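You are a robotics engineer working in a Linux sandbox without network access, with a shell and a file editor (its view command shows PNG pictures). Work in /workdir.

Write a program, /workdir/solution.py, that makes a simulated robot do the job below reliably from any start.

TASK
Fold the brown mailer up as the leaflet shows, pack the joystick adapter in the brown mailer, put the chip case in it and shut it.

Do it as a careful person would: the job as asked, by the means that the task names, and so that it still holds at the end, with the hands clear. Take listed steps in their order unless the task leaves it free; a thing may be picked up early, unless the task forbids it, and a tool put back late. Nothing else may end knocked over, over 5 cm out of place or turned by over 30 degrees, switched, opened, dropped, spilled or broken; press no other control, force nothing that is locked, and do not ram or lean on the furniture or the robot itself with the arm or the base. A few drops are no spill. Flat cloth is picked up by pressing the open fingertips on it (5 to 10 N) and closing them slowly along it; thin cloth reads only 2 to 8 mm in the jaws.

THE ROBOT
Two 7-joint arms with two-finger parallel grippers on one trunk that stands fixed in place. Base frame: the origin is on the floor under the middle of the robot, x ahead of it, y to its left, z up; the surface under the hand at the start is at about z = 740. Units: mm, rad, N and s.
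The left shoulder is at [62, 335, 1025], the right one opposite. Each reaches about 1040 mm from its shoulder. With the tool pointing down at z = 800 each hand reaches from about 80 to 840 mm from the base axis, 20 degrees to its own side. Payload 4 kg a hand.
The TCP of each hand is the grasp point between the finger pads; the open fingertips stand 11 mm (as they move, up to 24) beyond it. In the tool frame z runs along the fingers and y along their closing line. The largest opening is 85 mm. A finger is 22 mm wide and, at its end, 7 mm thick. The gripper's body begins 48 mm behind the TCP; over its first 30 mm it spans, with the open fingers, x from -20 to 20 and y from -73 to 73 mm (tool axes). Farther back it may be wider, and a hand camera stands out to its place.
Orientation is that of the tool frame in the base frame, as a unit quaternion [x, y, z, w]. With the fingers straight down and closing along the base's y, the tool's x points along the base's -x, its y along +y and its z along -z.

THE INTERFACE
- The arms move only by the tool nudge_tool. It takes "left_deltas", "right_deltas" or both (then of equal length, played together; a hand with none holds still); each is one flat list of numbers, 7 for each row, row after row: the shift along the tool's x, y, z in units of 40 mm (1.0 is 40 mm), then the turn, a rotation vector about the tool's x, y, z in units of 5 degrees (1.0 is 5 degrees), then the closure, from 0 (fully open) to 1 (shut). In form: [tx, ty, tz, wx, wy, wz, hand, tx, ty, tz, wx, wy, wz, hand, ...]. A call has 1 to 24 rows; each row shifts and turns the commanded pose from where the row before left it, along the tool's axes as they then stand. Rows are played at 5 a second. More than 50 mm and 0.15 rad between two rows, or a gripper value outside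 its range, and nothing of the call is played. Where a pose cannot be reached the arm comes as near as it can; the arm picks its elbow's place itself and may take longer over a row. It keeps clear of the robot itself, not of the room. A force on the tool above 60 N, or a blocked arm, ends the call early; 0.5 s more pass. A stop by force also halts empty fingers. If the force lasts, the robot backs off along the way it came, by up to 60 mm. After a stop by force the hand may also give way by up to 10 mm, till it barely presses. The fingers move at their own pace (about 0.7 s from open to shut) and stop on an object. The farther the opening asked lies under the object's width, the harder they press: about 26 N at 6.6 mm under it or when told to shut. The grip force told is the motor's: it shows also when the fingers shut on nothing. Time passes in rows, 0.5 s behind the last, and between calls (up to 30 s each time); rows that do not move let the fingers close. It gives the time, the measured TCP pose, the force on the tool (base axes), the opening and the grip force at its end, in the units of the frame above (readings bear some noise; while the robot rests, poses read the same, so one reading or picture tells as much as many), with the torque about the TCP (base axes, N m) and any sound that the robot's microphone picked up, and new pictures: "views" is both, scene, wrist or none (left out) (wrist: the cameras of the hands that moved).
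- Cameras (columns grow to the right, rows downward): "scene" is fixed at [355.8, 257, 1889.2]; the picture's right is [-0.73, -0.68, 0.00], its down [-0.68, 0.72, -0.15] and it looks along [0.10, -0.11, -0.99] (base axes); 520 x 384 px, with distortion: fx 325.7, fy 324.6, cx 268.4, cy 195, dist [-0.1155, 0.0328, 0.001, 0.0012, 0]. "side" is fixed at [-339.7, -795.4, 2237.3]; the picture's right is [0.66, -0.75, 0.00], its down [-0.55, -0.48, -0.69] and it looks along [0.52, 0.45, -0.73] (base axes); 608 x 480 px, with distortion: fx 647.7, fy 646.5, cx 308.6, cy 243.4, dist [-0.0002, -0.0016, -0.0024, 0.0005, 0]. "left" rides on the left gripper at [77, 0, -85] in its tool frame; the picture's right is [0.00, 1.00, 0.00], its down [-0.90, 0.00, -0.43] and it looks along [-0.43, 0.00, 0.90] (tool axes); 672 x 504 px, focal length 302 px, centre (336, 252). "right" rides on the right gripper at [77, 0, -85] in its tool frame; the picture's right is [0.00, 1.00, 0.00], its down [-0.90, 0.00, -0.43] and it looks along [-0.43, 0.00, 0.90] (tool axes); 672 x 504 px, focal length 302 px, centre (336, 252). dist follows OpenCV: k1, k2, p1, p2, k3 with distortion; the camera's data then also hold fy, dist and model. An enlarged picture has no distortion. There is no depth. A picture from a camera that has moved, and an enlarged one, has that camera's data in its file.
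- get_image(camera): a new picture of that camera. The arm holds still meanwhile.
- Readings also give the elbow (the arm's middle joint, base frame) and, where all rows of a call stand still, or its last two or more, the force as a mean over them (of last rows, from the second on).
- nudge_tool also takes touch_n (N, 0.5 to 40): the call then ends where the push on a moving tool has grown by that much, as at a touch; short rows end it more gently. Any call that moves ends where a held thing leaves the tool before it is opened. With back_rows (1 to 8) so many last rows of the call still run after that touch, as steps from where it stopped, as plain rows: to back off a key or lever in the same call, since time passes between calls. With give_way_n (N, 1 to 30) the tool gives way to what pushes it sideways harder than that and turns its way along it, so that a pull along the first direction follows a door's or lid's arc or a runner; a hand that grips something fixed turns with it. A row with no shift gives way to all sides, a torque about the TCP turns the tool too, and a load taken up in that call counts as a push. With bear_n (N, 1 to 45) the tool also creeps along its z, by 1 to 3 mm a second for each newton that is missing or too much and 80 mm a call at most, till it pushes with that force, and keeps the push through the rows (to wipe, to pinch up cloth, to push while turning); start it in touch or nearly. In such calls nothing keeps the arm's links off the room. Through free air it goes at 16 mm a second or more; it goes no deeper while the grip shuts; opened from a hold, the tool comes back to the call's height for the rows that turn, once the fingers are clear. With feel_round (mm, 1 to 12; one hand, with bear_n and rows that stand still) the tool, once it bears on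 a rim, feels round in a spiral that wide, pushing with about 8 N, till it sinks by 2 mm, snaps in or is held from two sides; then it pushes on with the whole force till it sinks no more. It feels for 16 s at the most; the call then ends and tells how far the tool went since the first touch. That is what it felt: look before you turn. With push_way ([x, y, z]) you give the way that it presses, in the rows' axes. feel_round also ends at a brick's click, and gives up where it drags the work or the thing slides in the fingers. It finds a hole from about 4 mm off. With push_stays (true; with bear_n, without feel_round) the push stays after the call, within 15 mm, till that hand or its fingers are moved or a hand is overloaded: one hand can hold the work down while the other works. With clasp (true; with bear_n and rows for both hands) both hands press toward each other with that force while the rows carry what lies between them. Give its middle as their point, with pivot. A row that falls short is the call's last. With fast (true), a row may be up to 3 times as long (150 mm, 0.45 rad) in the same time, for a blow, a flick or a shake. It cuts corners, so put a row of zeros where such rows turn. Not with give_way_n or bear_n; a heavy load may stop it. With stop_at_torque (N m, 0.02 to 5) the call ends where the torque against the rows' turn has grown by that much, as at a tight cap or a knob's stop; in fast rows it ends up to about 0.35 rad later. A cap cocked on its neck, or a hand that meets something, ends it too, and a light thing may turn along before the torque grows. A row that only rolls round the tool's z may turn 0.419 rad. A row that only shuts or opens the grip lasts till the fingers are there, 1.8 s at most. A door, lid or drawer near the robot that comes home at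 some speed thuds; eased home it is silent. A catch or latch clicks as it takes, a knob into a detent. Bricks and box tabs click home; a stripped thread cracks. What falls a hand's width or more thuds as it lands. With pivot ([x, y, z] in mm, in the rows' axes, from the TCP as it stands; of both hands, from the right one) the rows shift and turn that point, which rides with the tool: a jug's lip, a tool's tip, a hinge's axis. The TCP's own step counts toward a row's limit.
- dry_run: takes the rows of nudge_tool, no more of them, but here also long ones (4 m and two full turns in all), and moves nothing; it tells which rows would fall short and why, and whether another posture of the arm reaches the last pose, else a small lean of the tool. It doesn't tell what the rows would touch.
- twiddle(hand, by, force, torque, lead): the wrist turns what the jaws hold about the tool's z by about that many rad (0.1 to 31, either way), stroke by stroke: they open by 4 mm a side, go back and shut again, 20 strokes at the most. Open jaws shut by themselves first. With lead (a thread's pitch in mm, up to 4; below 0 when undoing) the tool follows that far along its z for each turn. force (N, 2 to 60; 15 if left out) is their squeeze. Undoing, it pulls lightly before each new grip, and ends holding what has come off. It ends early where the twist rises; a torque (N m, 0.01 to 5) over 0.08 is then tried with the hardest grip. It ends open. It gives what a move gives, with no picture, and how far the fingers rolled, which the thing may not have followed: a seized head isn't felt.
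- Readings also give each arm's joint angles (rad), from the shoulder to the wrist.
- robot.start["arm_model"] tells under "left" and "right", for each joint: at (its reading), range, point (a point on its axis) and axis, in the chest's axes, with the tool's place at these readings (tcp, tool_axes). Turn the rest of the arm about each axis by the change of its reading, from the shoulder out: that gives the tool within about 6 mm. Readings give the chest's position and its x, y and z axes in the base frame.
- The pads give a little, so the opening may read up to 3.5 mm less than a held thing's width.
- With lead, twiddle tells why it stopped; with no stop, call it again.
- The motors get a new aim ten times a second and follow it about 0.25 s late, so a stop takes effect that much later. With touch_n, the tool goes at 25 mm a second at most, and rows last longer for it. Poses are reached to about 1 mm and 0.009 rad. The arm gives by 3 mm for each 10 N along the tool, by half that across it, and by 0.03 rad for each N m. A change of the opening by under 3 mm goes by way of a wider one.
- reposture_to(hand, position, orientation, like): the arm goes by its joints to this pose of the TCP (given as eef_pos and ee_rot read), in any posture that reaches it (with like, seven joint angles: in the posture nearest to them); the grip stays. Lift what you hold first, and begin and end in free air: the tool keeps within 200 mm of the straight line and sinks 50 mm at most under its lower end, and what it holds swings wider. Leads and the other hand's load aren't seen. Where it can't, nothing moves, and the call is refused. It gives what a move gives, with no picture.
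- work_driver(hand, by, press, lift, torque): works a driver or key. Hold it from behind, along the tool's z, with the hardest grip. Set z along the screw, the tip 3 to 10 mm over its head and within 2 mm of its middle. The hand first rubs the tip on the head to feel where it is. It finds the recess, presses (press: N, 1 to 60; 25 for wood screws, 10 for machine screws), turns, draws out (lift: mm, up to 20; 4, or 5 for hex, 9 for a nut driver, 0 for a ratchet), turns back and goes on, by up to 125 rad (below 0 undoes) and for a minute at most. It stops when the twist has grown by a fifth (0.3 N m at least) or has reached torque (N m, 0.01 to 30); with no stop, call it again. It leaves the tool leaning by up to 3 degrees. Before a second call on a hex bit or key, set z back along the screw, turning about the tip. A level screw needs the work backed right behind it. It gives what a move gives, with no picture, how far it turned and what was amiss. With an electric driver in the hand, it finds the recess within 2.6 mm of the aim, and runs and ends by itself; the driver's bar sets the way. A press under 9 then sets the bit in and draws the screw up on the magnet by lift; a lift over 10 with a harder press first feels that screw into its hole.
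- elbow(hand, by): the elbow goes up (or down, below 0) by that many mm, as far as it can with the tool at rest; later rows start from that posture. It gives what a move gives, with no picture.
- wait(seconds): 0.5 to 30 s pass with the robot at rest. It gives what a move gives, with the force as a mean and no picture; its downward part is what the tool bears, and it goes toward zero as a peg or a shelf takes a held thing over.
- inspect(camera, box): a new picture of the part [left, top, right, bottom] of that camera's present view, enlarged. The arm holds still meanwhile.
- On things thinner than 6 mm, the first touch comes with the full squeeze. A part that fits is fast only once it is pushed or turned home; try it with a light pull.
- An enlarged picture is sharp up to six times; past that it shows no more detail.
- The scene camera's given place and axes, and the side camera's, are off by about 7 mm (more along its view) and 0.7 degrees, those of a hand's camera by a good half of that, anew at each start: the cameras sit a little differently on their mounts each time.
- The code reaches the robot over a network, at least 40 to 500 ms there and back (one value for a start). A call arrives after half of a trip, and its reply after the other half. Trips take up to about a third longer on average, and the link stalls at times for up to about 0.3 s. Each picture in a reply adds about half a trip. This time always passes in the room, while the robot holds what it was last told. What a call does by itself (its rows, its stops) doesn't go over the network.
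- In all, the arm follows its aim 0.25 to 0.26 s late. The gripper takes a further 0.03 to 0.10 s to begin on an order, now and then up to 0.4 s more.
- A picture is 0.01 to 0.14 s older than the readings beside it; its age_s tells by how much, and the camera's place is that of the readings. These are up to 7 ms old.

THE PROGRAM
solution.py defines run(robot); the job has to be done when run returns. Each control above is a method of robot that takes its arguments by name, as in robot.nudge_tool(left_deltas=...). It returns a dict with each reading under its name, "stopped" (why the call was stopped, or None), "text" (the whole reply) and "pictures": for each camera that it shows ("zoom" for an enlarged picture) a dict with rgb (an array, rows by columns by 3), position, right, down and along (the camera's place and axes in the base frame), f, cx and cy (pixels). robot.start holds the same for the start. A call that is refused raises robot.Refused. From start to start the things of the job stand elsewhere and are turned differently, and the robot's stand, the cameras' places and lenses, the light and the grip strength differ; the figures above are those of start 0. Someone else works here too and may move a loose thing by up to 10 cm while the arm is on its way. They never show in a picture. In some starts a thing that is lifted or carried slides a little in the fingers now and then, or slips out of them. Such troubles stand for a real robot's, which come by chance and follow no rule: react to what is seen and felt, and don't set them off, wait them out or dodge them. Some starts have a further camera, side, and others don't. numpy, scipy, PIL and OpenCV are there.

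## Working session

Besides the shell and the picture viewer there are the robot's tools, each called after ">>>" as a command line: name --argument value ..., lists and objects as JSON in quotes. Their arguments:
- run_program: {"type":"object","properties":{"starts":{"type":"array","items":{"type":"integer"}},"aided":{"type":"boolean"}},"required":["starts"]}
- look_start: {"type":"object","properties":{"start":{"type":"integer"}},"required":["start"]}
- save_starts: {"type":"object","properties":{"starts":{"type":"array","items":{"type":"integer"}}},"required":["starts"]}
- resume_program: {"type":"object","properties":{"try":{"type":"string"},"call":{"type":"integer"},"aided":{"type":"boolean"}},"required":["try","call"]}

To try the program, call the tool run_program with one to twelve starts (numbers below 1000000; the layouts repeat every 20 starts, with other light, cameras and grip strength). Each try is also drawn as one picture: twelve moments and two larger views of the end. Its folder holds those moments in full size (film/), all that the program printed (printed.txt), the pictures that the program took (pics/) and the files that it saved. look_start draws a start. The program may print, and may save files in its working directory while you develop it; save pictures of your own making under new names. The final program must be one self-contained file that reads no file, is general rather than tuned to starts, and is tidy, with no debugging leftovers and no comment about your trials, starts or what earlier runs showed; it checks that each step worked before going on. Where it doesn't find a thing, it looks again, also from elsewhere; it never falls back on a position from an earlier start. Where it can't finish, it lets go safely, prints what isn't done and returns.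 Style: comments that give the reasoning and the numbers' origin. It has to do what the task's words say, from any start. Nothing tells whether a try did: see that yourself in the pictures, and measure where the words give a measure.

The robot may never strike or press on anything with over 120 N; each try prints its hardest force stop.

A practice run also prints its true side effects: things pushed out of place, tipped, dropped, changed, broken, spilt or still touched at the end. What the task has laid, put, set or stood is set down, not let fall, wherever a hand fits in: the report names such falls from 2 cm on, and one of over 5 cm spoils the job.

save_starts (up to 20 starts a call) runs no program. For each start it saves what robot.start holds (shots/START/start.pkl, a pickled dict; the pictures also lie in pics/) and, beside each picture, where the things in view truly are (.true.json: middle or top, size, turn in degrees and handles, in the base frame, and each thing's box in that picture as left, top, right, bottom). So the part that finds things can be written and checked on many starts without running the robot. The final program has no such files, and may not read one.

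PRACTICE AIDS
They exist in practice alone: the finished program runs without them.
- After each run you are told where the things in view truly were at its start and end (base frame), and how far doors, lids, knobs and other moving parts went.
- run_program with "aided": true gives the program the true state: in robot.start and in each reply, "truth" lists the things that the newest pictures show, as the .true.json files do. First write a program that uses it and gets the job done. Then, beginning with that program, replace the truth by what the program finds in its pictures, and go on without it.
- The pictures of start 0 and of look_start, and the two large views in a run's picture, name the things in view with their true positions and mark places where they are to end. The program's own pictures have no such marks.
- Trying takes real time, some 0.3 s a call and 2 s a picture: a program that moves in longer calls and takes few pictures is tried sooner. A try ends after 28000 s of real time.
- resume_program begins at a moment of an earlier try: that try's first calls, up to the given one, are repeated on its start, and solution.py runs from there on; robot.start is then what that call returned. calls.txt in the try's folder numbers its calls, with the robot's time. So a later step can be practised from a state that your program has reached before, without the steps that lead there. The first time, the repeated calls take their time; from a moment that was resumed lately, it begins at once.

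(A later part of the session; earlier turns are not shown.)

```bash
cd /workdir; cat src/15_vision.py
```

```text
# ---------------------------------------------------------------- seeing
def gripper_lumps(pose):
    """The corners of a few convex lumps that enclose a hand, in the base frame."""
    half, tip = pose.width / 2, tip_reach(pose.width)

    def block(x, y, z):
        return [(a, b, c) for a in x for b in y for c in z]

    lumps = [block((-20, 20), (-41, 41), (-100, -50)), block((-56, 100), (-50, 50), (-330, -79))]
    for side in (1, -1):
        knuckle = block((-15, 15), (side * (half - 2), side * (half + 35)), (tip - 58, tip - 36))
        lumps.append(knuckle + block((-13, 13), (side * (half - 2), side * (half + 16)), (tip + 2,)))
        lumps.append(knuckle + block((-21, 21), (side * 6, side * 73), (-94, -58)))
    return [pose.tcp + np.array(lump) @ pose.axes.T for lump in lumps]


class Picture:
    """A camera's picture with its colours told apart. `red` and `yellow` are the logs of
    R/G and G/B, less those of the grey table, so that light and colour cast drop out."""

    def __init__(self, camera, data, grippers, mount, edge):
        self.camera = camera
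        self.given = np.array(data['position'], float), np.array([data[k] for k in ('right', 'down', 'along')], float)
        self.mounted(mount)
        self.focus, self.centre = vec(data['f'], data.get('fy', data['f'])), vec(data['cx'], data['cy']) - 0.5
        self.lens = data.get('dist', np.zeros(5))
        rgb = cv2.GaussianBlur(np.asarray(data['rgb'], np.float32), (0, 0), 0.8) + 4
        self.size = rgb.shape[:2]
        self.shown = np.ones(self.size, bool)
        for hand, pose in grippers.items():
            lumps = gripper_lumps(pose)
            if hand == camera:
                del lumps[1]           # the camera itself sits in this one
            self.shown &= ~self.cover(lumps)
        ratios = -np.diff(np.log(rgb), axis=2)
        greyish = self.shown & (rgb.max(2) < 254) & (rgb.min(2) > 50) & (abs(ratios - (0.02, 0.06)).max(2) < 0.13)
        white = np.median(ratios[greyish], 0) if greyish.any() else vec(0.02, 0.06)
        self.red, self.yellow = np.moveaxis(ratios - white, 2, 0).astype(np.float32)
        self.light = rgb.mean(2) / (np.median(rgb.mean(2)[greyish]) if greyish.any() else 150)
        # Card reads (0.17, 0.25), and deeper in shade; the adapter (0.07, 0.19); the floor is yellower still.
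        warmth = self.red + self.yellow
        self.card = self.shown & (abs(warmth - 0.48) < 0.23) & (abs(self.red - 0.75 * self.yellow + 0.01) < 0.05)
        self.plain = self.shown & (warmth < 0.22)
        # Dark card and the floor look much alike, so only card over the table is certain.
        self.surely_card = self.card & self.over_table(edge)
        self.brown = rgb[..., 0] - rgb[..., 2] * np.exp(white.sum())      # grows evenly with a pixel's share of card
        self.table = self.shown & (np.hypot(self.red, self.yellow) < 0.11) & (self.light > 0.45)

    def mounted(self, mount):
        """Corrects the given place by a shift (mm) and a turn (degrees) in the camera's own axes."""
        position, axes = self.given
        self.position = position + mount[:3] @ axes
        self.axes = Rotation.from_rotvec(np.radians(mount[3:])).as_matrix() @ axes

    def over_table(self, edge):
        """The pixels whose rays meet the table's plane behind its near edge."""
        pixels = np.stack(np.indices(self.size)[::-1], -1)
        rays = ((pixels - self.centre) / self.focus) @ self.axes[:2] + self.axes[2]
        return (rays[..., 2] < 0) & (rays[..., 0] * (self.position[2] - TABLE) > rays[..., 2] * (self.position[0] - edge))

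    def project(self, points):
        """Pixels (column, row); not a number for what is behind the camera or far out of view."""
        x, y, depth = np.moveaxis((points - self.position) @ self.axes.T, -1, 0)
        depth = np.where(depth > 0.15 * np.hypot(x, y), depth, np.nan)
        x, y = x / depth, y / depth
        k1, k2, p1, p2, _ = self.lens
        r2 = x * x + y * y
        radial = 1 + k1 * r2 + k2 * r2 * r2
        return self.centre + self.focus * np.stack([x * radial + 2 * p1 * x * y + p2 * (r2 + 2 * x * x),
                                                    y * radial + 2 * p2 * x * y + p1 * (r2 + 2 * y * y)], -1)

    def cover(self, lumps):
        """The pixels that these convex lumps fill."""
        mask = np.zeros(self.size, np.uint8)
        for lump in lumps:
            pixels = self.project(lump.reshape(-1, 3))
            pixels = np.clip(pixels[np.isfinite(pixels[:, 0])], -9000, 9000)
            if len(pixels) > 2:
                cv2.fillConvexPoly(mask, cv2.convexHull(np.round(pixels * 4).astype(np.int32)), 1, shift=2)
        return mask > 0

    @staticmethod
    def sample(layer, pixels):
        """A layer's values at a table of pixels; 0 outside the picture."""
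        pixels = np.nan_to_num(pixels, nan=-9).astype(np.float32)
        return cv2.remap(layer.astype(np.float32), pixels, None, cv2.INTER_LINEAR)

    def from_above(self, layer, height=0.0):
        """A layer as a map of the table (rows GRID_X, columns GRID_Y), true for things at `height`."""
        return self.sample(layer, self.project(GRID + (TABLE + height) * UP))

    def outline(self, box, reach):
        """Pairs the points on the outline that `box` would show with the nearest step from
        card to background, up to `reach` pixels across that outline. Returns which points
        found one, the outward directions, the steps' pixels, and how many could have found one."""
        rims = box.rims()
        points, ways = (np.concatenate(part) for part in zip(*rims))
        model = self.cover([lump for lump, _ in rims])
        faces = self.project(points)
        along = self.project(points[:, 0] + ways) - faces[:, 0]
        normal = along[:, ::-1] * (1, -1) / np.linalg.norm(along, axis=1, keepdims=True)
        index, outward, pixel = [], [], []
        for way in (normal, -normal):
            face = (((faces[:, 1] - faces[:, 0]) * way).sum(1) > 0).astype(int)
            spot = faces[np.arange(len(face)), face]
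            probe = spot[:, None] + way[:, None] * vec(-4, 2, 5)[:, None]
            inside, shown = self.sample(model, probe) > 0.5, self.sample(self.shown, probe) > 0.9
            keep = np.flatnonzero(inside[:, 0] & ~inside[:, 1:].any(1) & shown.all(1))
            index.append(2 * keep + face[keep])
            outward.append(way[keep])
            pixel.append(spot[keep])
        index, outward, pixel = map(np.concatenate, (index, outward, pixel))
        if not len(index):
            return index, outward, pixel, 0
        steps = np.arange(-reach - 4, reach + 5)
        probe = pixel[:, None] + outward[:, None] * steps[:, None]
        card, plain = self.sample(self.card, probe) > 0.5, self.sample(self.plain, probe) > 0.5
        brown = self.sample(self.brown, probe)
        falls = card[:, :-8] & card[:, 1:-7] & plain[:, 8:]
        middle = (brown[:, 2:-6] + brown[:, 7:-1]) / 2
        before, after = brown[:, 4:-4] - middle, brown[:, 5:-3] - middle
        falls &= (before >= 0) & (after < 0)
        offsets = np.where(falls, steps[4:-4] + before / np.maximum(before - after, 1e-6), np.inf)
        offset = offsets[np.arange(len(index)), abs(offsets).argmin(1)]
        found = np.isfinite(offset)
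        telling = found | plain[:, -1] | (self.sample(self.surely_card, probe)[:, -1] > 0.5)
        return index[found], outward[found], pixel[found] + outward[found] * offset[found, None], telling.sum()

    def mismatch(self, box):
        """How many pixels near the mailer contradict this shape of it."""
        model = self.cover([lump for lump, _ in box.rims()])
        return np.count_nonzero(model & self.plain) + np.count_nonzero(self.surely_card & ~model)


GRID_STEP = 2.5
GRID_X, GRID_Y = np.arange(100, 1000, GRID_STEP), np.arange(-750, 750, GRID_STEP)
GRID = np.stack(np.meshgrid(GRID_X, GRID_Y, [0.0], indexing='ij'), -1)[:, :, 0]
HAND_MOUNT = vec(4, 4, 10, 0.4, 0.4, 0.4)      # how far a hand camera may sit off its given place; a fixed one twice that


def fit_mailer(pictures, box, hinges=(), mounts=None, reaches=(24, 24, 12, 6, 3, 3)):
    """Fits the mailer's place, the folds named in `hinges`, and with `mounts` the cameras'
    mounts too, to its outline in the pictures. Returns the mailer and the share of the
    outline that lies where it should."""
    cameras = sorted({picture.camera for picture in pictures}) if mounts is not None else []
    start = np.r_[box.x, box.y, box.yaw, [box.folds[name] for name in hinges], np.zeros(6 * len(cameras))]
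    spread = np.r_[30, 30, 10, [10] * len(hinges), np.outer([1 if c in HANDS else 2 for c in cameras], HAND_MOUNT).ravel()]

    def shape(state):
        for camera, mount in zip(cameras, state[3 + len(hinges):].reshape(-1, 6)):
            mounts[camera] = mount
            for picture in pictures:
                if picture.camera == camera:
                    picture.mounted(mount)
        return Mailer(*state[:3], {**box.folds, **dict(zip(hinges, state[3:]))})

    def misses(state, pairs):
        points = np.concatenate([lump for lump, _ in shape(state).rims()]).reshape(-1, 3)
        return np.concatenate([((picture.project(points[index]) - pixel) * outward).sum(1)
                               for picture, (index, outward, pixel, _) in zip(pictures, pairs)])

    state = start.copy()
    for reach in reaches:
        now = shape(state)
        pairs = [picture.outline(now, reach) for picture in pictures]
        miss = misses(state, pairs)
        slopes = np.column_stack([(misses(state + 0.01 * step, pairs) - miss) * 100 for step in np.diag(spread)])
        change = np.zeros(len(state))
        for scale in np.geomspace(reach, max(reach / 6, 0.7), 5):
            # Neighbouring points err alike, so each counts as if it were good to 2 pixels only.
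            weight = 0.25 / (1 + ((miss + slopes @ change) / scale) ** 2) ** 2
            change = -np.linalg.solve(slopes.T @ (slopes * weight[:, None]) + np.eye(len(state)),
                                      slopes.T @ (weight * miss) + (state - start) / spread)
        state += change * spread
    good = np.count_nonzero(abs(misses(state, pairs)) < 2)
    return shape(state), good / max(sum(pair[3] for pair in pairs), 40)


def search_mailer(pictures, box, span, turning):
    """The places within `span` mm and `turning` degrees of `box` at which its panels cover
    the most card and the least background, best first."""
    rims = [lump[:, 1] for lump, _ in box.rims()]
    points = box.into(np.vstack([0.85 * lump[::5] + 0.15 * lump.mean(0) for lump in rims]))
    evidence = [cv2.blur(picture.surely_card - picture.plain.astype(np.float32), (5, 5)) for picture in pictures]

    def scores(places):
        c, s = cos(places[:, 2:]), sin(places[:, 2:])
        spots = np.stack([places[:, :1] + c * points[:, 0] - s * points[:, 1],
                          places[:, 1:2] + s * points[:, 0] + c * points[:, 1], TABLE + points[:, 2] + 0 * c], -1)
        return sum(picture.sample(layer, picture.project(spots)).sum(1) for picture, layer in zip(pictures, evidence))

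    def lattice(*ranges):
        return np.stack(np.meshgrid(*ranges), -1).reshape(-1, 3)

    shifts, step = np.arange(-span, span + 1, 25), vec(25, 25, 12)
    places = vec(box.x, box.y, box.yaw) + lattice(shifts, shifts, np.arange(-turning, turning + 1, 12))
    places = places[np.argsort(-np.concatenate([scores(part) for part in np.array_split(places, 20)]))[:12]]
    for _ in range(3):
        step /= 2
        around = places[:, None] + step * lattice(*[(-1, 0, 1)] * 3)
        places = around[np.arange(len(places)), scores(around.reshape(-1, 3)).reshape(len(places), -1).argmax(1)]
    found = []
    for place in places[np.argsort(-scores(places))]:
        if not any(other.near(Frame(*place), 25, 10) for other in found):
            found.append(Mailer(*place, box.folds))
    return found[:3]


def find_edge(pictures):
    """The x of the table's near edge, which runs across the robot's front: table begins
    there, after floor or the dark stand. None if too little of it is in view."""
    votes = 0
    for picture in pictures:
        table = picture.from_above(picture.table) > 0.5
        other = picture.from_above(picture.shown & ~picture.table & ((picture.yellow > 0.2) | (picture.light < 0.45))) > 0.5
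        begins = other[:-16] & other[6:-10] & table[10:-6] & table[16:]
        votes = votes + begins[:, abs(GRID_Y) < 500].sum(1) * (2 if picture.camera in HANDS else 1)
    votes = np.convolve(votes, (1, 2, 3, 2, 1), 'same') / 9 * GRID_STEP
    return GRID_X[votes.argmax() + 8] if votes.max() > 200 else None


def find_item(pictures, item, edge, tolerance=12):
    """The place of the patch that has the item's colour and comes nearest to its size, with
    the bearing of its short side; None if none is within `tolerance`. A map made for half
    the item's height shows its top and its foot equally far off, so the middle is true."""
    best = None
    for picture in pictures:
        patch = picture.from_above(picture.shown & item.colour(picture.red, picture.yellow), item.height / 2) > 0.5
        patch = (patch & (GRID_X > edge - 30)[:, None]).astype(np.uint8)
        _, labels, stats, _ = cv2.connectedComponentsWithStats(patch)
        patch &= stats[labels, cv2.CC_STAT_AREA] > 8
        # The label parts the colour; closing the gap makes one patch of it.
        closed = cv2.morphologyEx(patch, cv2.MORPH_CLOSE, cv2.getStructuringElement(cv2.MORPH_ELLIPSE, (19, 19)))
        for contour in cv2.findContours(closed, cv2.RETR_EXTERNAL, cv2.CHAIN_APPROX_NONE)[0]:
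            corners = cv2.boxPoints(cv2.minAreaRect(contour))[:, ::-1] * GRID_STEP + (GRID_X[0], GRID_Y[0])
            short, long = sorted((corners[1] - corners[0], corners[2] - corners[1]), key=np.linalg.norm)
            sizes = vec(np.linalg.norm(short), np.linalg.norm(long)) + GRID_STEP
            middle = corners.mean(0)
            slant = (middle - picture.position[:2]) / (picture.position[2] - TABLE)
            flanks = item.height * abs(np.array([short, long]) @ slant) / sizes
            error = abs(sizes - flanks - (item.width, item.length)).max()
            if error < tolerance:
                best, tolerance = Frame(*middle, np.degrees(np.arctan2(short[1], short[0]))), error
    return best


def find_room(pictures, side, edge):
    """A spot to put a thing aside: on bare table, near its edge, and beyond the 290 mm
    that the blank sweeps round the work place."""
    taken = np.any([picture.from_above(picture.shown & (np.hypot(picture.red, picture.yellow) > 0.25)) > 0.5
                    for picture in pictures], 0) & (GRID_X > edge + 15)[:, None]
    room = cv2.distanceTransform((~taken).astype(np.uint8), cv2.DIST_L2, 5) * GRID_STEP
    x, y = GRID[..., 0], side * GRID[..., 1]
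    cost = np.hypot(x - max(edge + 55, 340), y - 365) + 3 * np.maximum(70 - room, 0)
    cost[(x < max(edge + 50, 320)) | (y < 350)] = np.inf
    return Frame(*GRID.reshape(-1, 3)[cost.argmin(), :2], -90)


def mismatch(pictures, box):
    return sum(picture.mismatch(box) for picture in pictures)


def find_mailer(pictures, box, unsure=(), span=0):
    """The mailer, sought at `box` and then up to `span` mm round it; None if its outline
    is not there. The hinges in `unsure` may stand at any angle."""
    def refine(guess):
        fit, share = fit_mailer(pictures, guess, guess.loose())
        for name in 2 * list(unsure):
            angle = min(range(-30, 136, 15), key=lambda a: mismatch(pictures, fit.folded({name: a})))
            if mismatch(pictures, fit.folded({name: angle})) < mismatch(pictures, fit) - 300:      # more than blurred edges account for
                guess = guess.at(fit).folded({name: angle})
                fit, share = fit_mailer(pictures, guess, guess.loose())
        return fit, share

    fits = [refine(box)]
    if fits[0][1] < 0.7 and span:
        fits += [refine(guess) for guess in search_mailer(pictures, box, span, 48)]
    best, share = min(fits, key=lambda fit: mismatch(pictures, fit[0]))
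    return best if share > 0.55 else None


class Eyes:
    """Takes pictures, and knows how the cameras really sit on their mounts."""

    # x, y and camera bearing of the left hand; the right one mirrors it. Together they see the whole table.
    LOOKOUTS = ((500, 190, 40), (520, 180, -110), (600, 230, -35))

    def __init__(self, arms):
        self.arms, self.mounts = arms, {}
        self.edge = None       # the x of the table's near edge

    def picture(self, camera, data=None):
        data = data or self.arms.robot.get_image(camera=camera)['pictures'][camera]
        grippers = {hand: self.arms.pose(hand) for hand in HANDS}
        return Picture(camera, data, grippers, self.mounts.get(camera, np.zeros(6)), self.edge or 0)

    def pictures(self, *cameras):
        return [self.picture(camera) for camera in cameras]

    def look_around(self, sides=(1, -1)):
        """Pictures from one lookout after another, high over everything on the table."""
        hands = [HAND_OF[side] for side in sides]
        for x, y, camera in self.LOOKOUTS:
            self.arms.travel({hand: self.arms.transit(hand, ROOM.pose((x, side * y, 320), attitude(side * camera), OPEN), 300)
                              for side, hand in zip(sides, hands)})
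            yield self.pictures(*hands, 'scene')

    def find_blank(self, pictures, near=None):
        """The flat blank, `near` a place or anywhere on the table. Its known outline also corrects the cameras' mounts."""
        def guesses():
            if near:
                yield Mailer(near.x, near.y, near.yaw)
                yield from search_mailer(pictures, near, 125, 48)
            yield from search_mailer(pictures, Mailer(550, 50, 0), 350, 180)

        for guess in guesses():
            mounts = {}
            box, share = fit_mailer(pictures, guess, mounts=mounts)
            if share > 0.7:
                self.mounts.update(mounts)
                return box
        return None
```

```bash
cd /workdir; cat src/20_blank.py src/35_sides.py
```

```text
# ---------------------------------------------------------------- the flat blank
NOOK = (141.5, 57.5)   # the inside corner between an ear and a side wall
WORK_YAW = -180.0      # lid to the right: there both hands can lean as far as the long walls need


def work_place(edge):
    """Where the long walls are folded: the nooks on the table, the rest short of the leaflet."""
    return Frame(np.clip(450, edge + 170, edge + 200), -10, WORK_YAW)


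def farthest(edge, yaw):
    """How far ahead the blank may lie: the leaflet stands at the back of the table, 440 mm behind its edge."""
    return edge + 425 - (OUTLINE @ (cos(yaw), -sin(yaw))).max()


def peg(box, nook, roll, clear=0.3, height=-2.0):
    """The outer finger of the open jaws standing in one of the four nooks, its pad on the
    ear's edge and its side on the side wall's. A lean of 4 degrees keeps the other
    finger off the card. It is aimed under the table top, or it might pass over the card."""
    axes = attitude(90 * roll, 90 - 90 * nook[0], 4)
    return box.pose((*(nook * (NOOK + vec(0, 11) + clear)), height), axes, OPEN, np.sign(axes[0, 1]) * nook[0])


def pegs_fit(box, nook, edge):
    """Whether the left hand can stand on the table in this nook and the right one opposite."""
    left, right = (box.out((*(side * nook * (121, 69)), 0))[:2] for side in (1, -1))
    spans = [np.linalg.norm(spot - SHOULDER[hand]) for hand, spot in zip(HANDS, (left, right))]
    nearest = box.x - abs((box.axes @ (*(nook * (145, 69)), 0))[0])
    return (left[1] - right[1] > 25 and nearest > max(edge + 15, 235)
            and 270 < min(spans) and max(spans) < 700)


def slide_route(box, nook, edge):
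    """Places of the blank for as long as this hold lasts: straight to the middle of the
    table, then round, the way that does not swing the lid over the robot."""
    goal, yaw = work_place(edge), wrap(box.yaw + 90) - 90
    route = [Frame(box.x, box.y, yaw)]
    for angle in np.linspace(yaw, goal.yaw, int(abs(yaw - goal.yaw) / 5) + 2):
        places = [Frame(x, goal.y, angle) for x in np.arange(farthest(edge, angle), edge + 65, -5)]
        places = [place for place in places if pegs_fit(place, nook, edge)]
        if not places or not pegs_fit(box, nook, edge):
            break
        route.append(min(places, key=lambda place: abs(place.x - goal.x)))
    return route


def best_nook(box, edge):
    """The route that gets the blank farthest round, and the left hand's nook for it."""
    goal = work_place(edge)
    routes = [(slide_route(box, vec(u, v), edge), vec(u, v)) for u in (-1, 1) for v in (-1, 1)]
    route, nook = min(routes, key=lambda r: (len(r[0]) < 2, abs(r[0][-1].yaw - goal.yaw), abs(r[0][-1].x - goal.x)))
    if len(route) < 2:
        raise Trouble('the blank lies out of reach')
    return route, nook


def slide_blank(arms, eyes, box):
    """Cages the blank between two fingers in opposite nooks and carries it toward the
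    work place. Returns where it should be then."""
    route, nook = best_nook(box, eyes.edge)
    first, last = route[0], route[-1]
    middle = (first.yaw + last.yaw) / 2
    nooks = dict(zip(HANDS, (nook, -nook)))
    # Each wrist is rolled so that it passes its easiest angle halfway through the turn.
    roll = {hand: 1 if abs(wrap(middle + 90 - EASY_ROLL[hand])) < 90 else -1 for hand in HANDS}
    bearing = {hand: EASY_ROLL[hand] + wrap(middle + 90 * roll[hand] - EASY_ROLL[hand]) + first.yaw - middle
               for hand in HANDS}

    def pegs(place, *how, rows=None):
        return {hand: peg(place, nooks[hand], roll[hand], *how).shifted(rows=rows) for hand in HANDS}

    arms.travel({hand: arms.transit(hand, pose, 130, bearing[hand]) for hand, pose in pegs(first, 9, 90).items()})
    for hand in HANDS:
        arms.set_elbow(hand, 40)
    # Someone may have moved it meanwhile.
    seen = eyes.find_blank(eyes.pictures(*HANDS), box)
    if seen is None:
        raise Setback('the blank is not under the hands')
    if not seen.near(first, 30, 8):
        return seen
    first = Frame(seen.x, seen.y, first.yaw + wrap(seen.yaw - first.yaw))
    steps = [pegs(first, 9, 40), pegs(first, 9, 8), pegs(first, 9, rows=3), pegs(first, rows=3)]
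    for before, place in zip([first] + route[1:], route[1:] + [last]):
        steps.append(pegs(place, rows=int(np.hypot(place.x - before.x, place.y - before.y) / 20) + 1))
    steps += [pegs(last, 5, rows=2), pegs(last, 5, 40, rows=2), pegs(last, 5, 170)]
    arms.move({hand: [step[hand] for step in steps] for hand in HANDS})
    return box.at(last)


# ---------------------------------------------------------------- the long walls (step 2 of the leaflet)
OVERFOLD = 152.0       # a crease held for 12 s keeps six tenths of its fold, so this leaves a wall upright


def hold_floor(arms, hand, box, spot, axes, height, force=25):
    """A path that pins the blank with the shut fingertips. The aim lies under the card by
    what the arm gives at that force, so the hold lasts while the other hand works."""
    sag = abs(axes[2, 0]) * 11 + abs(axes[2, 1]) * 5     # the lowest corner of the leaning tips
    touch = box.pose((*spot, CARD + sag), axes, 0)
    above = touch.shifted(10 * UP)
    return arms.transit(hand, above, height) + [above, touch.shifted(rows=2), touch.pressing(-force * UP, rows=3)]


def panel_point(side, across, angle, radius, clear=0.0):
    """A point `clear` behind the outer face of the front (side -1) or back (+1) wall."""
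    off = CARD / 2 + clear
    return vec(across, side * (WALL_V + radius * cos(angle) + off * sin(angle)),
               CARD / 2 + radius * sin(angle) - off * cos(angle))


def kink_flap(arms, hand, box, side, across, hinge, length):
    """Gives a flat flap a lasting kink, so that a finger fits under its edge: the outer pad
    bears on the edge, and friction carries the edge up by 36 degrees, of which 12 stay.
    The crease resists with about 4.5 N. If the push is gone at the top, the pad has slipped."""
    axes, width = attitude(180, 90 * side, 7), 40
    pad, way = np.sign(axes[1, 1] * side), list(axes.T @ vec(0, -side, 0))

    def at(point, rows=None):
        return box.pose(point, axes, width, pad, rows)

    edge = vec(across, side * (hinge + length + 4), -1.5)
    for force in (13, 16, 19):
        arms.move({hand: [at(edge + 9 * UP), at(edge, 3), at(edge, 1)]})
        arms.move({hand: [at(edge, 12)]}, bear_n=force, push_way=way)
        first = box.into(arms.aim[hand].tip + arms.aim[hand].axes[:, 1] * pad * width / 2)
        arc = [at(first + length * vec(0, side * (cos(a) - 1), sin(a)), 1) for a in np.linspace(3, 36, 12)]
        arms.move({hand: arc + arc[-1:] * 2}, bear_n=force, push_way=way)
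        held = side * (arms.force(hand) @ box.axes[:, 1]) > 0.4 * force
        arms.move({hand: [at(edge + vec(0, side * 12, 37))]})
        if held:
            return
    raise Setback('the edge of the flap slips off the finger')


def wedge_under(box, side, across, reach, width):
    """A path that slides the leaning outer pad under a kinked edge at `reach`."""
    axes = attitude(180, 90 * side, 45)
    pad = np.sign(axes[1, 1] * side)
    return [box.pose((across, side * (reach + out), up), axes, width, pad, rows)
            for out, up, rows in ((12, 20, None), (12, 4.5, 2), (-8, 4.5, 3))]


def set_crease(arms, hand, box, side, goal):
    """Makes up for what the arm gives short of `goal`, and stays there while the crease sets."""
    normal = box.axes @ vec(0, side * sin(OVERFOLD), -cos(OVERFOLD))
    for _ in range(3):
        lag = normal * (normal @ (goal.tip - arms.pose(hand).tip))
        if np.linalg.norm(lag) < 1.2 or np.linalg.norm(arms.force(hand)) > 35:
            break
        aim = arms.aim[hand].shifted(1.3 * lag, rows=2)
        arms.move({hand: [aim, aim]})
    arms.wait(12)


def raise_lid(arms, box):
    """Swings back wall and lid up as one, by the lid's far end, so that they stay half raised."""
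    holder, hand = 'left', 'right'
    length, wedge = LID_END - WALL_V, wedge_under(box, 1, 0, LID_END, 60)
    if box.folds['back'] < 8:
        hover = box.pose((0, LID_END - 16, 30), attitude(180, 90, 7), 40)
        arms.move({holder: hold_floor(arms, holder, box, (0, 165), attitude(-90, -90, 30), 60),
                   hand: arms.transit(hand, hover, 60)})
        arms.press(holder, 28)
        kink_flap(arms, hand, box, 1, 0, LID_V + LID, LID_END - LID_V - LID)
        arms.move({holder: [arms.aim[holder].shifted(35 * UP)], hand: wedge[:1]})
    else:
        arms.go(hand, wedge[0], 260)
    # The holder leans well away, since the lid comes down toward it.
    arms.move({holder: hold_floor(arms, holder, box, (0, -35), attitude(-90, -90, 40), 25)})
    arms.press(holder, 28)
    pad = np.sign(attitude(180)[1, 1])
    path = [box.pose(panel_point(1, 0, a, length - np.interp(a, (0, 20), (12, 30))),
                     attitude(180, 90, np.interp(a, (50, 115), (45, 0))),
                     np.interp(a, (55, 75), (60, 35)), pad, 2 if a < 30 else None)
            for a in [4, 9] + list(range(15, 116, 10))]
    arms.move({hand: wedge[1:] + path[:4]})
    arms.move({hand: path[4:] + path[-1:]})
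    # Back with the panel till it rests, then off its end.
    arms.move({hand: path[-2:4:-1] + [box.pose(panel_point(1, 0, 45, length + 25), attitude(180, 90, 50), 35, pad)]})


def crease_back_wall(arms, box):
    hand = 'right'

    def at(angle, radius=45, lean=28, out=0):
        clear = 11 * abs(cos(angle + lean - 90))       # the tips' upper corner touches
        return box.pose(panel_point(1, 0, angle, radius, clear + out), attitude(90, 90, lean), 0)

    # The shut tips slide down the rising lid to the wall; the lean keeps the gripper's body off it.
    way = [(50, 195, 45), (60, 180, 45), (70, 150, 42), (80, 125, 36), (90, 100, 28), (100, 80, 22),
           (110, 60, 20), (125, 45, 20), (135, 45, 24), (140,), (145,), (149,), (OVERFOLD,), (OVERFOLD,)]
    arms.move({hand: [box.pose((0, 250, 170), attitude(135, 90, 45), 0), at(*way[0], out=25)]})
    arms.move({hand: [at(*step) for step in way]}, step=15)
    set_crease(arms, hand, box, 1, at(OVERFOLD))
    arms.move({hand: [at(a) for a in (145, 135, 120, 105, 90)] + [at(90, out=25)]}, step=15)
    arms.move({hand: [arms.aim[hand].shifted(box.axes @ vec(0, 30, 200))]})


def fold_front_wall(arms, box):
    holder, hand, across = 'right', 'left', -12        # beside the thumb notch
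    arms.go(hand, box.pose((across, -WALL_V - WALL - 45, 40), attitude(180, -90, 7), 40), 50)
    arms.set_elbow(hand, 120)
    # The holder leans along the box, out of the worker's way. Its back stands out by 53 mm,
    # so it comes down well before the lid's upper edge, and only then moves in.
    axes = attitude(-90, 0, 38)
    arms.go(holder, box.pose((5, -28, 30), axes, 0), 265)
    arms.move({holder: hold_floor(arms, holder, box, (5, 14), axes, 10)})
    arms.press(holder, 28)
    if box.folds['front'] < 8:
        kink_flap(arms, hand, box, -1, across, WALL_V, WALL)
    axes = attitude(180, -90, 45)
    path = [box.pose(panel_point(-1, across, a, 47), axes, np.interp(a, (45, 55), (40, 26)), np.sign(-axes[1, 1]))
            for a in list(range(20, 141, 10)) + [145, 149, OVERFOLD, OVERFOLD]]
    arms.move({hand: wedge_under(box, -1, across, WALL_V + WALL, 40) + path[:3]})
    arms.move({hand: path[3:]})
    set_crease(arms, hand, box, -1, path[-1])
    arms.move({hand: path[-3:5:-1] + [path[6].shifted(40 * UP - box.axes @ vec(0, 30, 0))]})
    arms.move({holder: [arms.aim[holder].shifted(box.axes @ vec(0, -25, 90))]})


# ---------------------------------------------------------------- the ends (steps 3 to 5)
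# From here on the lid is toward the robot, which keeps the wrists off their stops. The
# left hand works on the end at +u (side 1), the right hand on that at -u (side -1).
GRIP_U = 45.0          # where a hand pinches the front wall, on its own side


def end_place(edge, y):
    return Frame(np.clip(480, edge + 80, edge + 240), y, 90)


def outward(side, lean, swing=0):
    """Tool axes leaning out over one end of the box, with the camera away from the lid;
    `swing` turns the whole toward the front."""
    return attitude(-90 - side * swing, 90 - side * (90 + swing), lean)


def rest_pose(box, side):
    """Off the box's end and before its front, where the camera sees the feet of both walls."""
    return box.pose((side * 190, -70, 130), outward(side, 20), 0)


def high_pose(box, side):
    """Where the camera sees the lid from its side."""
    return box.pose((side * 180, 20, 250), outward(side, 20), OPEN)


def top_pose(box, side):
    """Over the middle, 50 mm above the folded tuck flap."""
    return box.pose((0, 15, 265), outward(side, 0), OPEN)


def grip_pose(box, side, width, height=28, rows=None):
    """At the front wall, with the camera outward to leave room for the other hand."""
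    return box.pose((side * GRIP_U, -WALL_V, height), attitude(90 - 90 * side), width, rows=rows)


def take_wall(arms, box, side):
    hand = HAND_OF[side]
    arms.go(hand, grip_pose(box, side, 34, 80), 110)
    arms.move({hand: [grip_pose(box, side, 34, rows=3), grip_pose(box, side, 34), grip_pose(box, side, 0),
                      grip_pose(box, side, 0, rows=3)]})


def let_go(arms, box, side):
    """Off the front wall and out to the hand's own side."""
    arms.move({HAND_OF[side]: [grip_pose(box, side, 30, rows=1), grip_pose(box, side, 30, rows=2),
                               grip_pose(box, side, 30, 90), rest_pose(box, side)]})


def carry(arms, box, side, goal):
    """Drags the box over the table by its front wall. Returns whether that is still in the jaws."""
    turned = wrap(goal.yaw - box.yaw)
    count = int(max(abs(turned) / 6, np.hypot(goal.x - box.x, goal.y - box.y) / 20)) + 1
    places = [Frame(box.x + (goal.x - box.x) * s, box.y + (goal.y - box.y) * s, box.yaw + turned * s)
              for s in np.arange(1, count + 1) / count]
    path = [grip_pose(place, side, 0, 29) for place in places] + [grip_pose(goal, side, 0, rows=2)]
    return arms.move({HAND_OF[side]: path}, carrying=True) and pinches_card(arms, side)


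def pinches_card(arms, side):
    return abs(arms.pose(HAND_OF[side]).width - CARD) < 1.8


def ear_pose(box, side, end, angle, out=0, up=0):
    """The shut tips behind the front (end -1) or back (+1) ear. At the back they lean far
    out to pass under the lid's wing, and push low, since nothing holds that wall upright."""
    if end > 0:
        late = np.interp(angle, (60, 140), (0, 1))
        axes, height, radius = outward(side, 45 + 10 * late, 12 * late), 14 + 6 * late, 42 - 4 * late
    else:
        axes, height, radius = outward(side, 35), 30, 36
    along, normal = vec(side * cos(angle), -end * sin(angle), 0), vec(side * sin(angle), end * cos(angle), 0)
    tips = 11 * abs(normal @ axes[:, 0]) + 5 * abs(normal @ axes[:, 1])
    point = vec(side * EAR_U, end * WALL_V, height + up) + along * radius + normal * (CARD / 2 + tips + out)
    return box.pose(point, axes, 0)


def fold_ear(arms, box, side, end):
    """A quick fold keeps a little over half its angle; the back wall gives, so its ear needs more."""
    hand, fold = HAND_OF[side], 172 if end > 0 else 165
    start = ear_pose(box, side, end, -30, 20)
    path = [ear_pose(box, side, end, a) for a in list(range(-30, fold - 10, 12)) + [fold - 5, fold]]
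    arms.go(hand, start.shifted(box.axes @ vec(side * 55, 0, 30)), 50)
    arms.move({hand: [start] + path + [path[-1].shifted(rows=4)]})
    arms.move({hand: path[-3:9:-2] + [ear_pose(box, side, end, 85, 10), ear_pose(box, side, end, 85, 75, 30)]})


def right_back_wall(arms, box, side, further=0):
    """Folding its ears leaves the back wall leaning out; a push on the lid's wing stands it up."""
    def at(u, v, rows=None):
        return box.pose((side * u, v, 128), outward(side, 45), 0, rows=rows)

    arms.travel({HAND_OF[side]: [at(175, 0), at(175, 135)]})
    arms.move({HAND_OF[side]: [at(108, 135), at(108, 95), at(108, 68 - further, 4), at(108, 68 - further, 2),
                               at(108, 85), at(175, 85)]})


FOOT, TOP = vec(93.3, CARD / 2), vec(88, 62.5)       # a side wall's hinges, as (distance from the middle, height)


def end_pose(box, side, point, lean, width, finger=1, rows=None):
    """The end of the outer (finger 1) or inner (-1) pad, or the middle (0), at `point` of the box's long section."""
    axes = outward(side, lean)
    return box.pose((side * point[0], 0, point[1]), axes, width, finger * side * np.sign(axes[0, 1]), rows)


def behind(hinge, angle, radius):
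    """The point on the outer face of a panel that stands at `angle` on `hinge`."""
    return hinge + radius * vec(cos(angle), sin(angle)) + CARD / 2 * vec(sin(angle), -cos(angle))


def raise_side(arms, box, side):
    """Raises one end of the blank against the ears and creases it over their top."""
    hand, holder = HAND_OF[side], HAND_OF[-side]

    def at(*where, **how):
        return end_pose(box, side, *where, **how)

    # The holder tips the blank about its far end, so that a finger fits under the near one.
    far_end = 95 if box.folds['outer', -side] > 45 else 219
    grip = arms.aim[holder]
    tip, pivot = turn(box.axes[:, 1], -side * np.degrees(23 / (219 + far_end))), box.out((-side * far_end, 0, 0))
    arms.go(hand, at((236, 25), 45, 50), 50)
    arms.move({holder: [Pose(pivot + tip @ (grip.tip - pivot), tip @ grip.axes, 0, 3)]})
    arms.move({hand: [at((236, 8), 45, 50, rows=2), at((206, 8), 45, 50, rows=3),
                      at(behind(FOOT, 12, 106), 45, 50, rows=2)]})
    up = [at(behind(FOOT, a, 106), 45, np.interp(a, (50, 70), (50, 30))) for a in range(20, 91, 10)]
    over = [at(behind(TOP, a, 44), np.interp(a, (120, 200), (45, 25)), 30) for a in range(105, 201, 12)]
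    arms.move({hand: up + over + over[-1:], holder: [grip.shifted(rows=3)]})
    arms.move({hand: over[-2:3:-1] + [at((75, 112), 45, 30), at((120, 118), 48, 30), at((160, 125), 48, 30)]})


def roll_side(arms, box, side):
    """Rolls the raised end down inside: the inner finger pushes, and the outer one follows to prop the outer wall."""
    hand = HAND_OF[side]
    path = [end_pose(box, side, point, 48, 60, -1) for point in ((165, 100), (150, 92), (125, 98), (100, 102), (75, 100))]
    for angle, radius, height in ((140, 45, 48), (160, 45, 44), (180, 45, 40), (195, 44, 36), (210, 43, 33),
                                  (225, 41, 31), (238, 38, 31)):
        outer = vec(95.5, height)
        span = behind(TOP, angle, radius) - outer
        path.append(end_pose(box, side, outer, np.degrees(np.arctan2(span[1], -span[0])), np.linalg.norm(span), rows=2))
    arms.travel({hand: path[:1]})
    arms.move({hand: path[1:8]}, step=15)
    arms.move({hand: path[8:]})


def lock_side(arms, box, side):
    """Squeezes the double wall and drags its two tabs into their slots. Returns whether both clicked."""
    hand, before = HAND_OF[side], arms.clicks

    def hold(point, lean, width, rows):
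        """Goes there in so many rows, and gives the fingers two more."""
        return [end_pose(box, side, point, lean, width, 0, count) for count in (rows, 2)]

    for attempt in range(3):
        arms.move({hand: hold((84, 32), -4, 25, 2)})
        arms.move({hand: hold((86, 33), -4, 0, 2)})
        # The tabs must ride up on the floor; where they jam, a lean takes the pad's friction off them.
        if arms.pose(hand).width > 12:
            arms.move({hand: hold((88, 35), 12, 0, 4)})
        arms.move({hand: hold((90, 33), 0, 0, 3)})
        # An eased grip slides down the outer wall and drags the inner one along.
        eased = max(arms.pose(hand).width - 3 - attempt, 3.5)
        arms.move({hand: hold((90, 33), 0, eased, 1) + hold((90, 12), 0, eased, 8)})
        if arms.clicks >= before + 2:
            break
    arms.move({hand: hold((90, 24), 0, 30, 1) + [end_pose(box, side, (90, 95), 0, 30, 0, 3)]})
    return arms.clicks >= before + 2
```

```bash
cd /workdir; cat src/50_items.py src/60_lid.py
```

```text
# ---------------------------------------------------------------- the contents
class Item:
    """A thing to pack: its size, and a test for its colour on a picture's `red` and `yellow`."""

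    def __init__(self, name, width, length, height, colour):
        self.name, self.width, self.length, self.height, self.colour = name, width, length, height, colour

    def on_its_side(self):
        return Item(self.name, self.height, self.length, self.width, self.colour)


ADAPTER = Item('joystick adapter', 42, 73, 17,        # tan; its grey plug does not count
               lambda red, yellow: (abs(yellow - 0.19) < 0.06) & (abs(red - 0.69 * yellow + 0.065) < 0.038))
CHIP_CASE = Item('chip case', 38, 76, 16,             # pink
                 lambda red, yellow: red - 0.69 * np.maximum(yellow, 0) > 0.13)
GRASP = 29.5           # TCP over an item's underside: the pads then hold its upper 10 mm
LOW = 22.0             # items are carried low where they can be, so that a slip does no harm


def holds_item(arms, hand):
    return arms.aim[hand].width == 0 and arms.pose(hand).width > 12 and arms.reply[hand + '_grip_force'] > 5


def holding(frame, spot, axes, width, rows=None):
    """The hand round an item whose underside has its middle at `spot`."""
    return frame.pose(spot + axes[:, 2] * (tip_reach(width) - GRASP), axes, width, rows=rows)


def way_in(hand, place):
    """The shift that brings an item to where the upright hand can take it: within 680 mm
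    of the shoulder, and a hand's breadth from the wall at the table's left end."""
    away = vec(place.x, min(place.y, 380)) - SHOULDER[hand]
    return SHOULDER[hand] + away * min(1, 680 / np.linalg.norm(away)) - (place.x, place.y)


def item_axes(hand, place):
    """Fingers down and closing across the item, in the roll that suits the wrist. At an
    item too far out the hand leans inward, with its camera on that side."""
    shift = way_in(hand, place)
    if np.linalg.norm(shift) > 1:
        return attitude(1.7 * EASY_ROLL[hand], np.degrees(np.arctan2(shift[1], shift[0])), 22)
    return attitude(EASY_ROLL[hand] + wrap(2 * (place.yaw + 90 - EASY_ROLL[hand])) / 2)


def draw_in(arms, hand, item, place):
    """Presses the shut fingertips on the item and draws it inward; the rubber grips
    better than the table. Returns where it should be then."""
    shift, axes = way_in(hand, place), item_axes(hand, place)
    shift = vec(*shift, 0) * (1 + 45 / np.linalg.norm(shift))
    touch = ROOM.pose((place.x, place.y, item.height + 3), axes, 0)
    arms.move({hand: [touch.shifted(25 * UP, rows=4), touch.shifted(rows=3), touch.pressing(-12 * UP, rows=2)]})
    arms.press(hand, 12)
    end = arms.aim[hand].shifted(shift)
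    arms.move({hand: [end, end.shifted(rows=2), end.shifted(15 * UP, rows=2), end.shifted(50 * UP)]}, step=12)
    return Frame(place.x + shift[0], place.y + shift[1], place.yaw)


def grasp(arms, hand, place):
    """Returns whether the item is in the jaws, lifted a little."""
    camera = Arms.split(arms.aim[hand].axes)[0]
    axes = attitude(camera + wrap(2 * (place.yaw + 90 - camera)) / 2)

    def at(height, width, rows=None):
        return holding(ROOM, vec(place.x, place.y, height), axes, width, rows)

    arms.move({hand: [at(25, 70), at(4, 70, 2), at(0, 70, 2), at(0, 0, 1), at(0, 0, 4)]})
    if 12 < arms.pose(hand).width < 48 and arms.move({hand: [at(LOW, 0, 3)]}, carrying=True) and holds_item(arms, hand):
        return True
    arms.move({hand: [arms.aim[hand].shifted(width=70, rows=3), at(45, 70)]})
    return False


def set_down(arms, hand, frame, spot, axes):
    """Lowers the item till it touches, since it may have slid in the fingers, and lets go.
    Returns whether it was still held at the bottom."""
    width = arms.pose(hand).width + 5
    arms.move({hand: [holding(frame, spot - 5 * UP, axes, 0)]}, step=2, carrying=True, touch_n=2.5)
    held = holds_item(arms, hand)
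    here = frame.into(arms.pose(hand).tcp + GRASP * frame.axes @ axes[:, 2])
    here[2] = max(here[2], spot[2])
    arms.move({hand: [holding(frame, here, axes, 0, 1), holding(frame, here, axes, width, 1),
                      holding(frame, here, axes, width, 2), holding(frame, here - 85 * axes[:, 2], axes, width, 5)]})
    return held


def put_aside(arms, side, spot):
    """Carries the held item toward the table's edge first and then along it, which keeps it off the clothes."""
    hand, axes = HAND_OF[side], attitude(spot.yaw + 90)
    corner = vec(spot.x, side * max(side * arms.aim[hand].tip[1], 200), LOW)
    path = arms.transit(hand, holding(ROOM, corner, axes, 0), 0)
    path += [holding(ROOM, vec(spot.x, spot.y, height), axes, 0) for height in (LOW, 12)]
    return (arms.move({hand: path}, carrying=True) and holds_item(arms, hand)
            and set_down(arms, hand, ROOM, vec(spot.x, spot.y, 0), axes))


def lay_in(arms, box, side):
    """Lays the held item across the box, 30 mm to the hand's own side of the middle: the
    knuckles then just clear the side wall, helped by a lean, and the fingers the other item.
    Returns whether the item was still held at the bottom."""
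    hand, axes = HAND_OF[side], attitude(-90, 90 + 90 * side, 4)

    def at(u, v, height, rows=None):
        return holding(box, vec(side * u, v, height), axes, 0, rows)

    path = arms.transit(hand, at(185, -22, LOW), 0) + [at(170, -22, 85), at(24, -20, 85), at(24, 0, 68, 2),
                                                      at(26, 2, 28, 3), at(30, 2, 22, 2), at(30, 2, 22, 1)]
    laid = (arms.move({hand: path}, carrying=True) and holds_item(arms, hand)
            and set_down(arms, hand, box, vec(side * 30, 2, CARD), axes))
    if laid:
        arms.move({hand: [holding(box, vec(side * 40, -25, 95), axes, arms.aim[hand].width)]})
    return laid


# ---------------------------------------------------------------- the lid (steps 6 and 7)
ALONG = vec(1, 0, 0)


def elevation_of(box):
    """The lid's angle over the box's opening; shut, it is 0."""
    return 180 - box.folds['back'] - box.folds['lid']


def lid_point(elevation, across, reach, inside=0.0, back=90):
    """A point `reach` up the lid and `inside` off its inner face, with the back wall at the angle `back`."""
    hinge = vec(across, WALL_V, CARD / 2) + (LID_V - WALL_V) * vec(0, cos(back), sin(back))
    return hinge + turn(ALONG, -elevation) @ vec(0, -reach, -inside)


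def crease_tuck(arms, box):
    """Pinches the tuck flap from its end and rolls it about its hinge. It is left to spring
    back to about 55 degrees, as its spring against the front wall holds the lid shut."""
    hand, upright, now, fold = 'left', elevation_of(box), box.folds['tuck'], 110

    def at(angle, width, across=64, rows=None):
        roll = turn(ALONG, angle + 90 - upright)
        point = lid_point(upright, across, LID, back=box.folds['back']) + roll @ vec(0, 0, 26)
        return box.pose(point, roll @ attitude(0, 0, 90), width, rows=rows)

    arms.go(hand, at(now, 60, 175), 150)
    arms.set_elbow(hand, 60)
    arms.move({hand: [at(now, 60, 90), at(now, 60, rows=2), at(now, 0, rows=1), at(now, 0, rows=3)]})
    if not pinches_card(arms, 1):
        raise Setback('the tuck flap is not in the jaws')
    arms.move({hand: [at(a, 0) for a in np.linspace(now, fold, 14)] + [at(fold, 0, rows=2)]})
    arms.move({hand: [at(a, 0) for a in np.linspace(fold, 55, 8)] + [at(55, 30, rows=1), at(55, 30, rows=2), at(55, 30, 175)]})


def wing_pose(box, side, angle, out=0):
    """The shut tips behind a wing, low down, where the push does not bend the lid back. Midway
    the tips draw the back wall upright and the lid forward, and the path allows for that."""
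    drawn = np.interp(angle, (20, 70, 110, 150), (0, 1, 1, 0))
    box = box.folded({'back': np.interp(drawn, (0, 1), (box.folds['back'], 91)), 'lid': box.folds['lid'] + 8 * drawn})
    axes, upright = outward(side, 62, np.interp(angle, (60, 140), (0, 12))), elevation_of(box)
    tilt = turn(ALONG, 90 - upright)
    along, normal = tilt @ vec(side * cos(angle), -sin(angle), 0), tilt @ vec(side * sin(angle), cos(angle), 0)
    tips = 11 * abs(normal @ axes[:, 0]) + 5 * abs(normal @ axes[:, 1])
    root = lid_point(upright, side * WING_U, 42, back=box.folds['back'])
    return box.pose(root + along * 38 + normal * (CARD / 2 + tips + out), axes, 0)


def crease_wing(arms, box, side):
    """Folds a wing almost flat onto the lid, from where it springs back to a right angle.
    Returns whether it was felt there: its crease pushes the tips forward with some 1.3 N."""
    hand, fold = HAND_OF[side], 172
    start = wing_pose(box, side, -10, 20)
    path = [wing_pose(box, side, a) for a in list(range(-10, fold - 10, 12)) + [fold - 5, fold]]
    arms.go(hand, start.shifted(box.axes @ vec(side * 55, 0, 20)), 120)
    arms.move({hand: [start] + path[:9]})
    arms.move({hand: path[9:] + [path[-1].shifted(rows=12)]})
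    force = arms.force(hand) @ box.axes
    arms.move({hand: path[-3:8:-2] + [wing_pose(box, side, 85, 10), wing_pose(box, side, 85, 75).shifted(20 * UP)]})
    return force[1] < -0.5 and abs(force[0]) < 3.5


def steady(arms, box, side):
    """Pins the box with the shut tips on a side wall's outer edge, out of the way of the lid and its wing."""
    hand, bearing = HAND_OF[side], 90 - 90 * side
    touch = box.pose((side * 98, 0, 62), attitude(bearing, bearing, 25), 0)
    arms.go(hand, touch.shifted(box.axes @ vec(side * 25, 0, 25)), 90)
    arms.set_elbow(hand, 20)
    arms.move({hand: [touch.shifted(8 * UP), touch.shifted(rows=2), touch.pressing(-24 * UP, rows=3)]})
    arms.press(hand, 22)


def astride(box, side, elevation, fold, gap, radius):
    """Jaws astride the lid's ridge. The front pad's end is on the tuck flap, `radius` from
    the ridge; the rear pad's end is `gap` above the lid."""
    width = 54
    point = lid_point(elevation, side * 30, LID) + turn(ALONG, fold - elevation) @ vec(0, -radius, CARD / 2)
    rise = radius * sin(fold) + CARD / 2 * (1 - cos(fold)) + gap
    lean = np.clip(elevation - np.degrees(np.arcsin(min(rise / width, 1))), -30, 35)      # the wrist goes to -38
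    axes = attitude(90 + 90 * side, 90, lean)
    return box.pose(point, axes, width, -np.sign(axes[1, 1]))


def tuck_in(arms, box, side):
    """Friction keeps one fingertip on the flap, which so lowers the lid and bends the flap
    at once. Only at the end, where the push would lift the lid, does the other finger bear
    on that. Returns whether the lid went down unhindered."""
    hand, top, rest = HAND_OF[side], elevation_of(box), box.folds['tuck']
    # The edge clears the front wall from 30 degrees up, and is behind it from a fold of 104 on.
    # Below 24 degrees the front finger stays just above the wall, and the flap slides past it.
    way = [(top + 6, rest, 8, 40), (top, rest, 8, 40), (top - 10, 72, 8, 40), (max(top - 25, 27), 86, 8, 40),
           (np.clip(top - 40, 36, 48), 101, 6, 40), (38, 111, 2, 40), (35, 117, -1, 40), (29, 117, -2, 40),
           (24, 117, -2, 40), (19, 112, -3, 31), (15, 106, -3, 23)]
    path = [astride(box, side, *step) for first, last in zip(way, way[1:]) for step in np.linspace(first, last, 4)[1:]]
    arms.go(hand, path[0].shifted(-40 * path[0].axes[:, 2]), 250)
    arms.set_elbow(hand)
    # A stop slackens the holder, so the try ends there. The creases take up to 10 N; more means a jam.
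    return arms.move({hand: path}, step=15, carrying=True, touch_n=16)


def on_lid(box, side, elevation, reach, rows=None):
    """The end of the open jaws' rear finger on the lid."""
    axes = attitude(90 + 90 * side, 90, -15)
    return box.pose(lid_point(elevation, side * 30, reach, -CARD / 2), axes, 80, np.sign(axes[1, 1]), rows)


def press_lid(arms, box, side):
    """Presses the lid home and strokes it forward, which draws the back wall upright."""
    hand = HAND_OF[side]
    way = ((13, 58, 4), (9, 62, 2), (5, 66, 2), (-1, 70, 2), (-4, 72, 2))
    arms.move({hand: [on_lid(box, side, *step) for step in way]})
    arms.press(hand, 10)
    arms.move({hand: [arms.aim[hand].shifted(box.axes @ vec(0, -12, 0), rows=5)]})
    # The hinge's crease loses some of its spring while the lid is held down.
    arms.wait(6)


def shut_lid(arms, box, side):
    hand, holder = HAND_OF[side], HAND_OF[-side]
    steady(arms, box, -side)
    ajar = elevation_of(box) < 30 and box.folds['tuck'] > 85       # the flap is in already
    if ajar:
        arms.go(hand, on_lid(box, side, 22, 58).shifted(35 * UP), 160)
        arms.set_elbow(hand)
    if ajar or tuck_in(arms, box, side):
        press_lid(arms, box, side)
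    arms.move({hand: [arms.aim[hand].shifted(width=80, rows=2), arms.aim[hand].shifted(150 * UP, 80, rows=9)]})
    arms.move({holder: [arms.aim[holder].shifted(35 * UP, rows=3)]})
```

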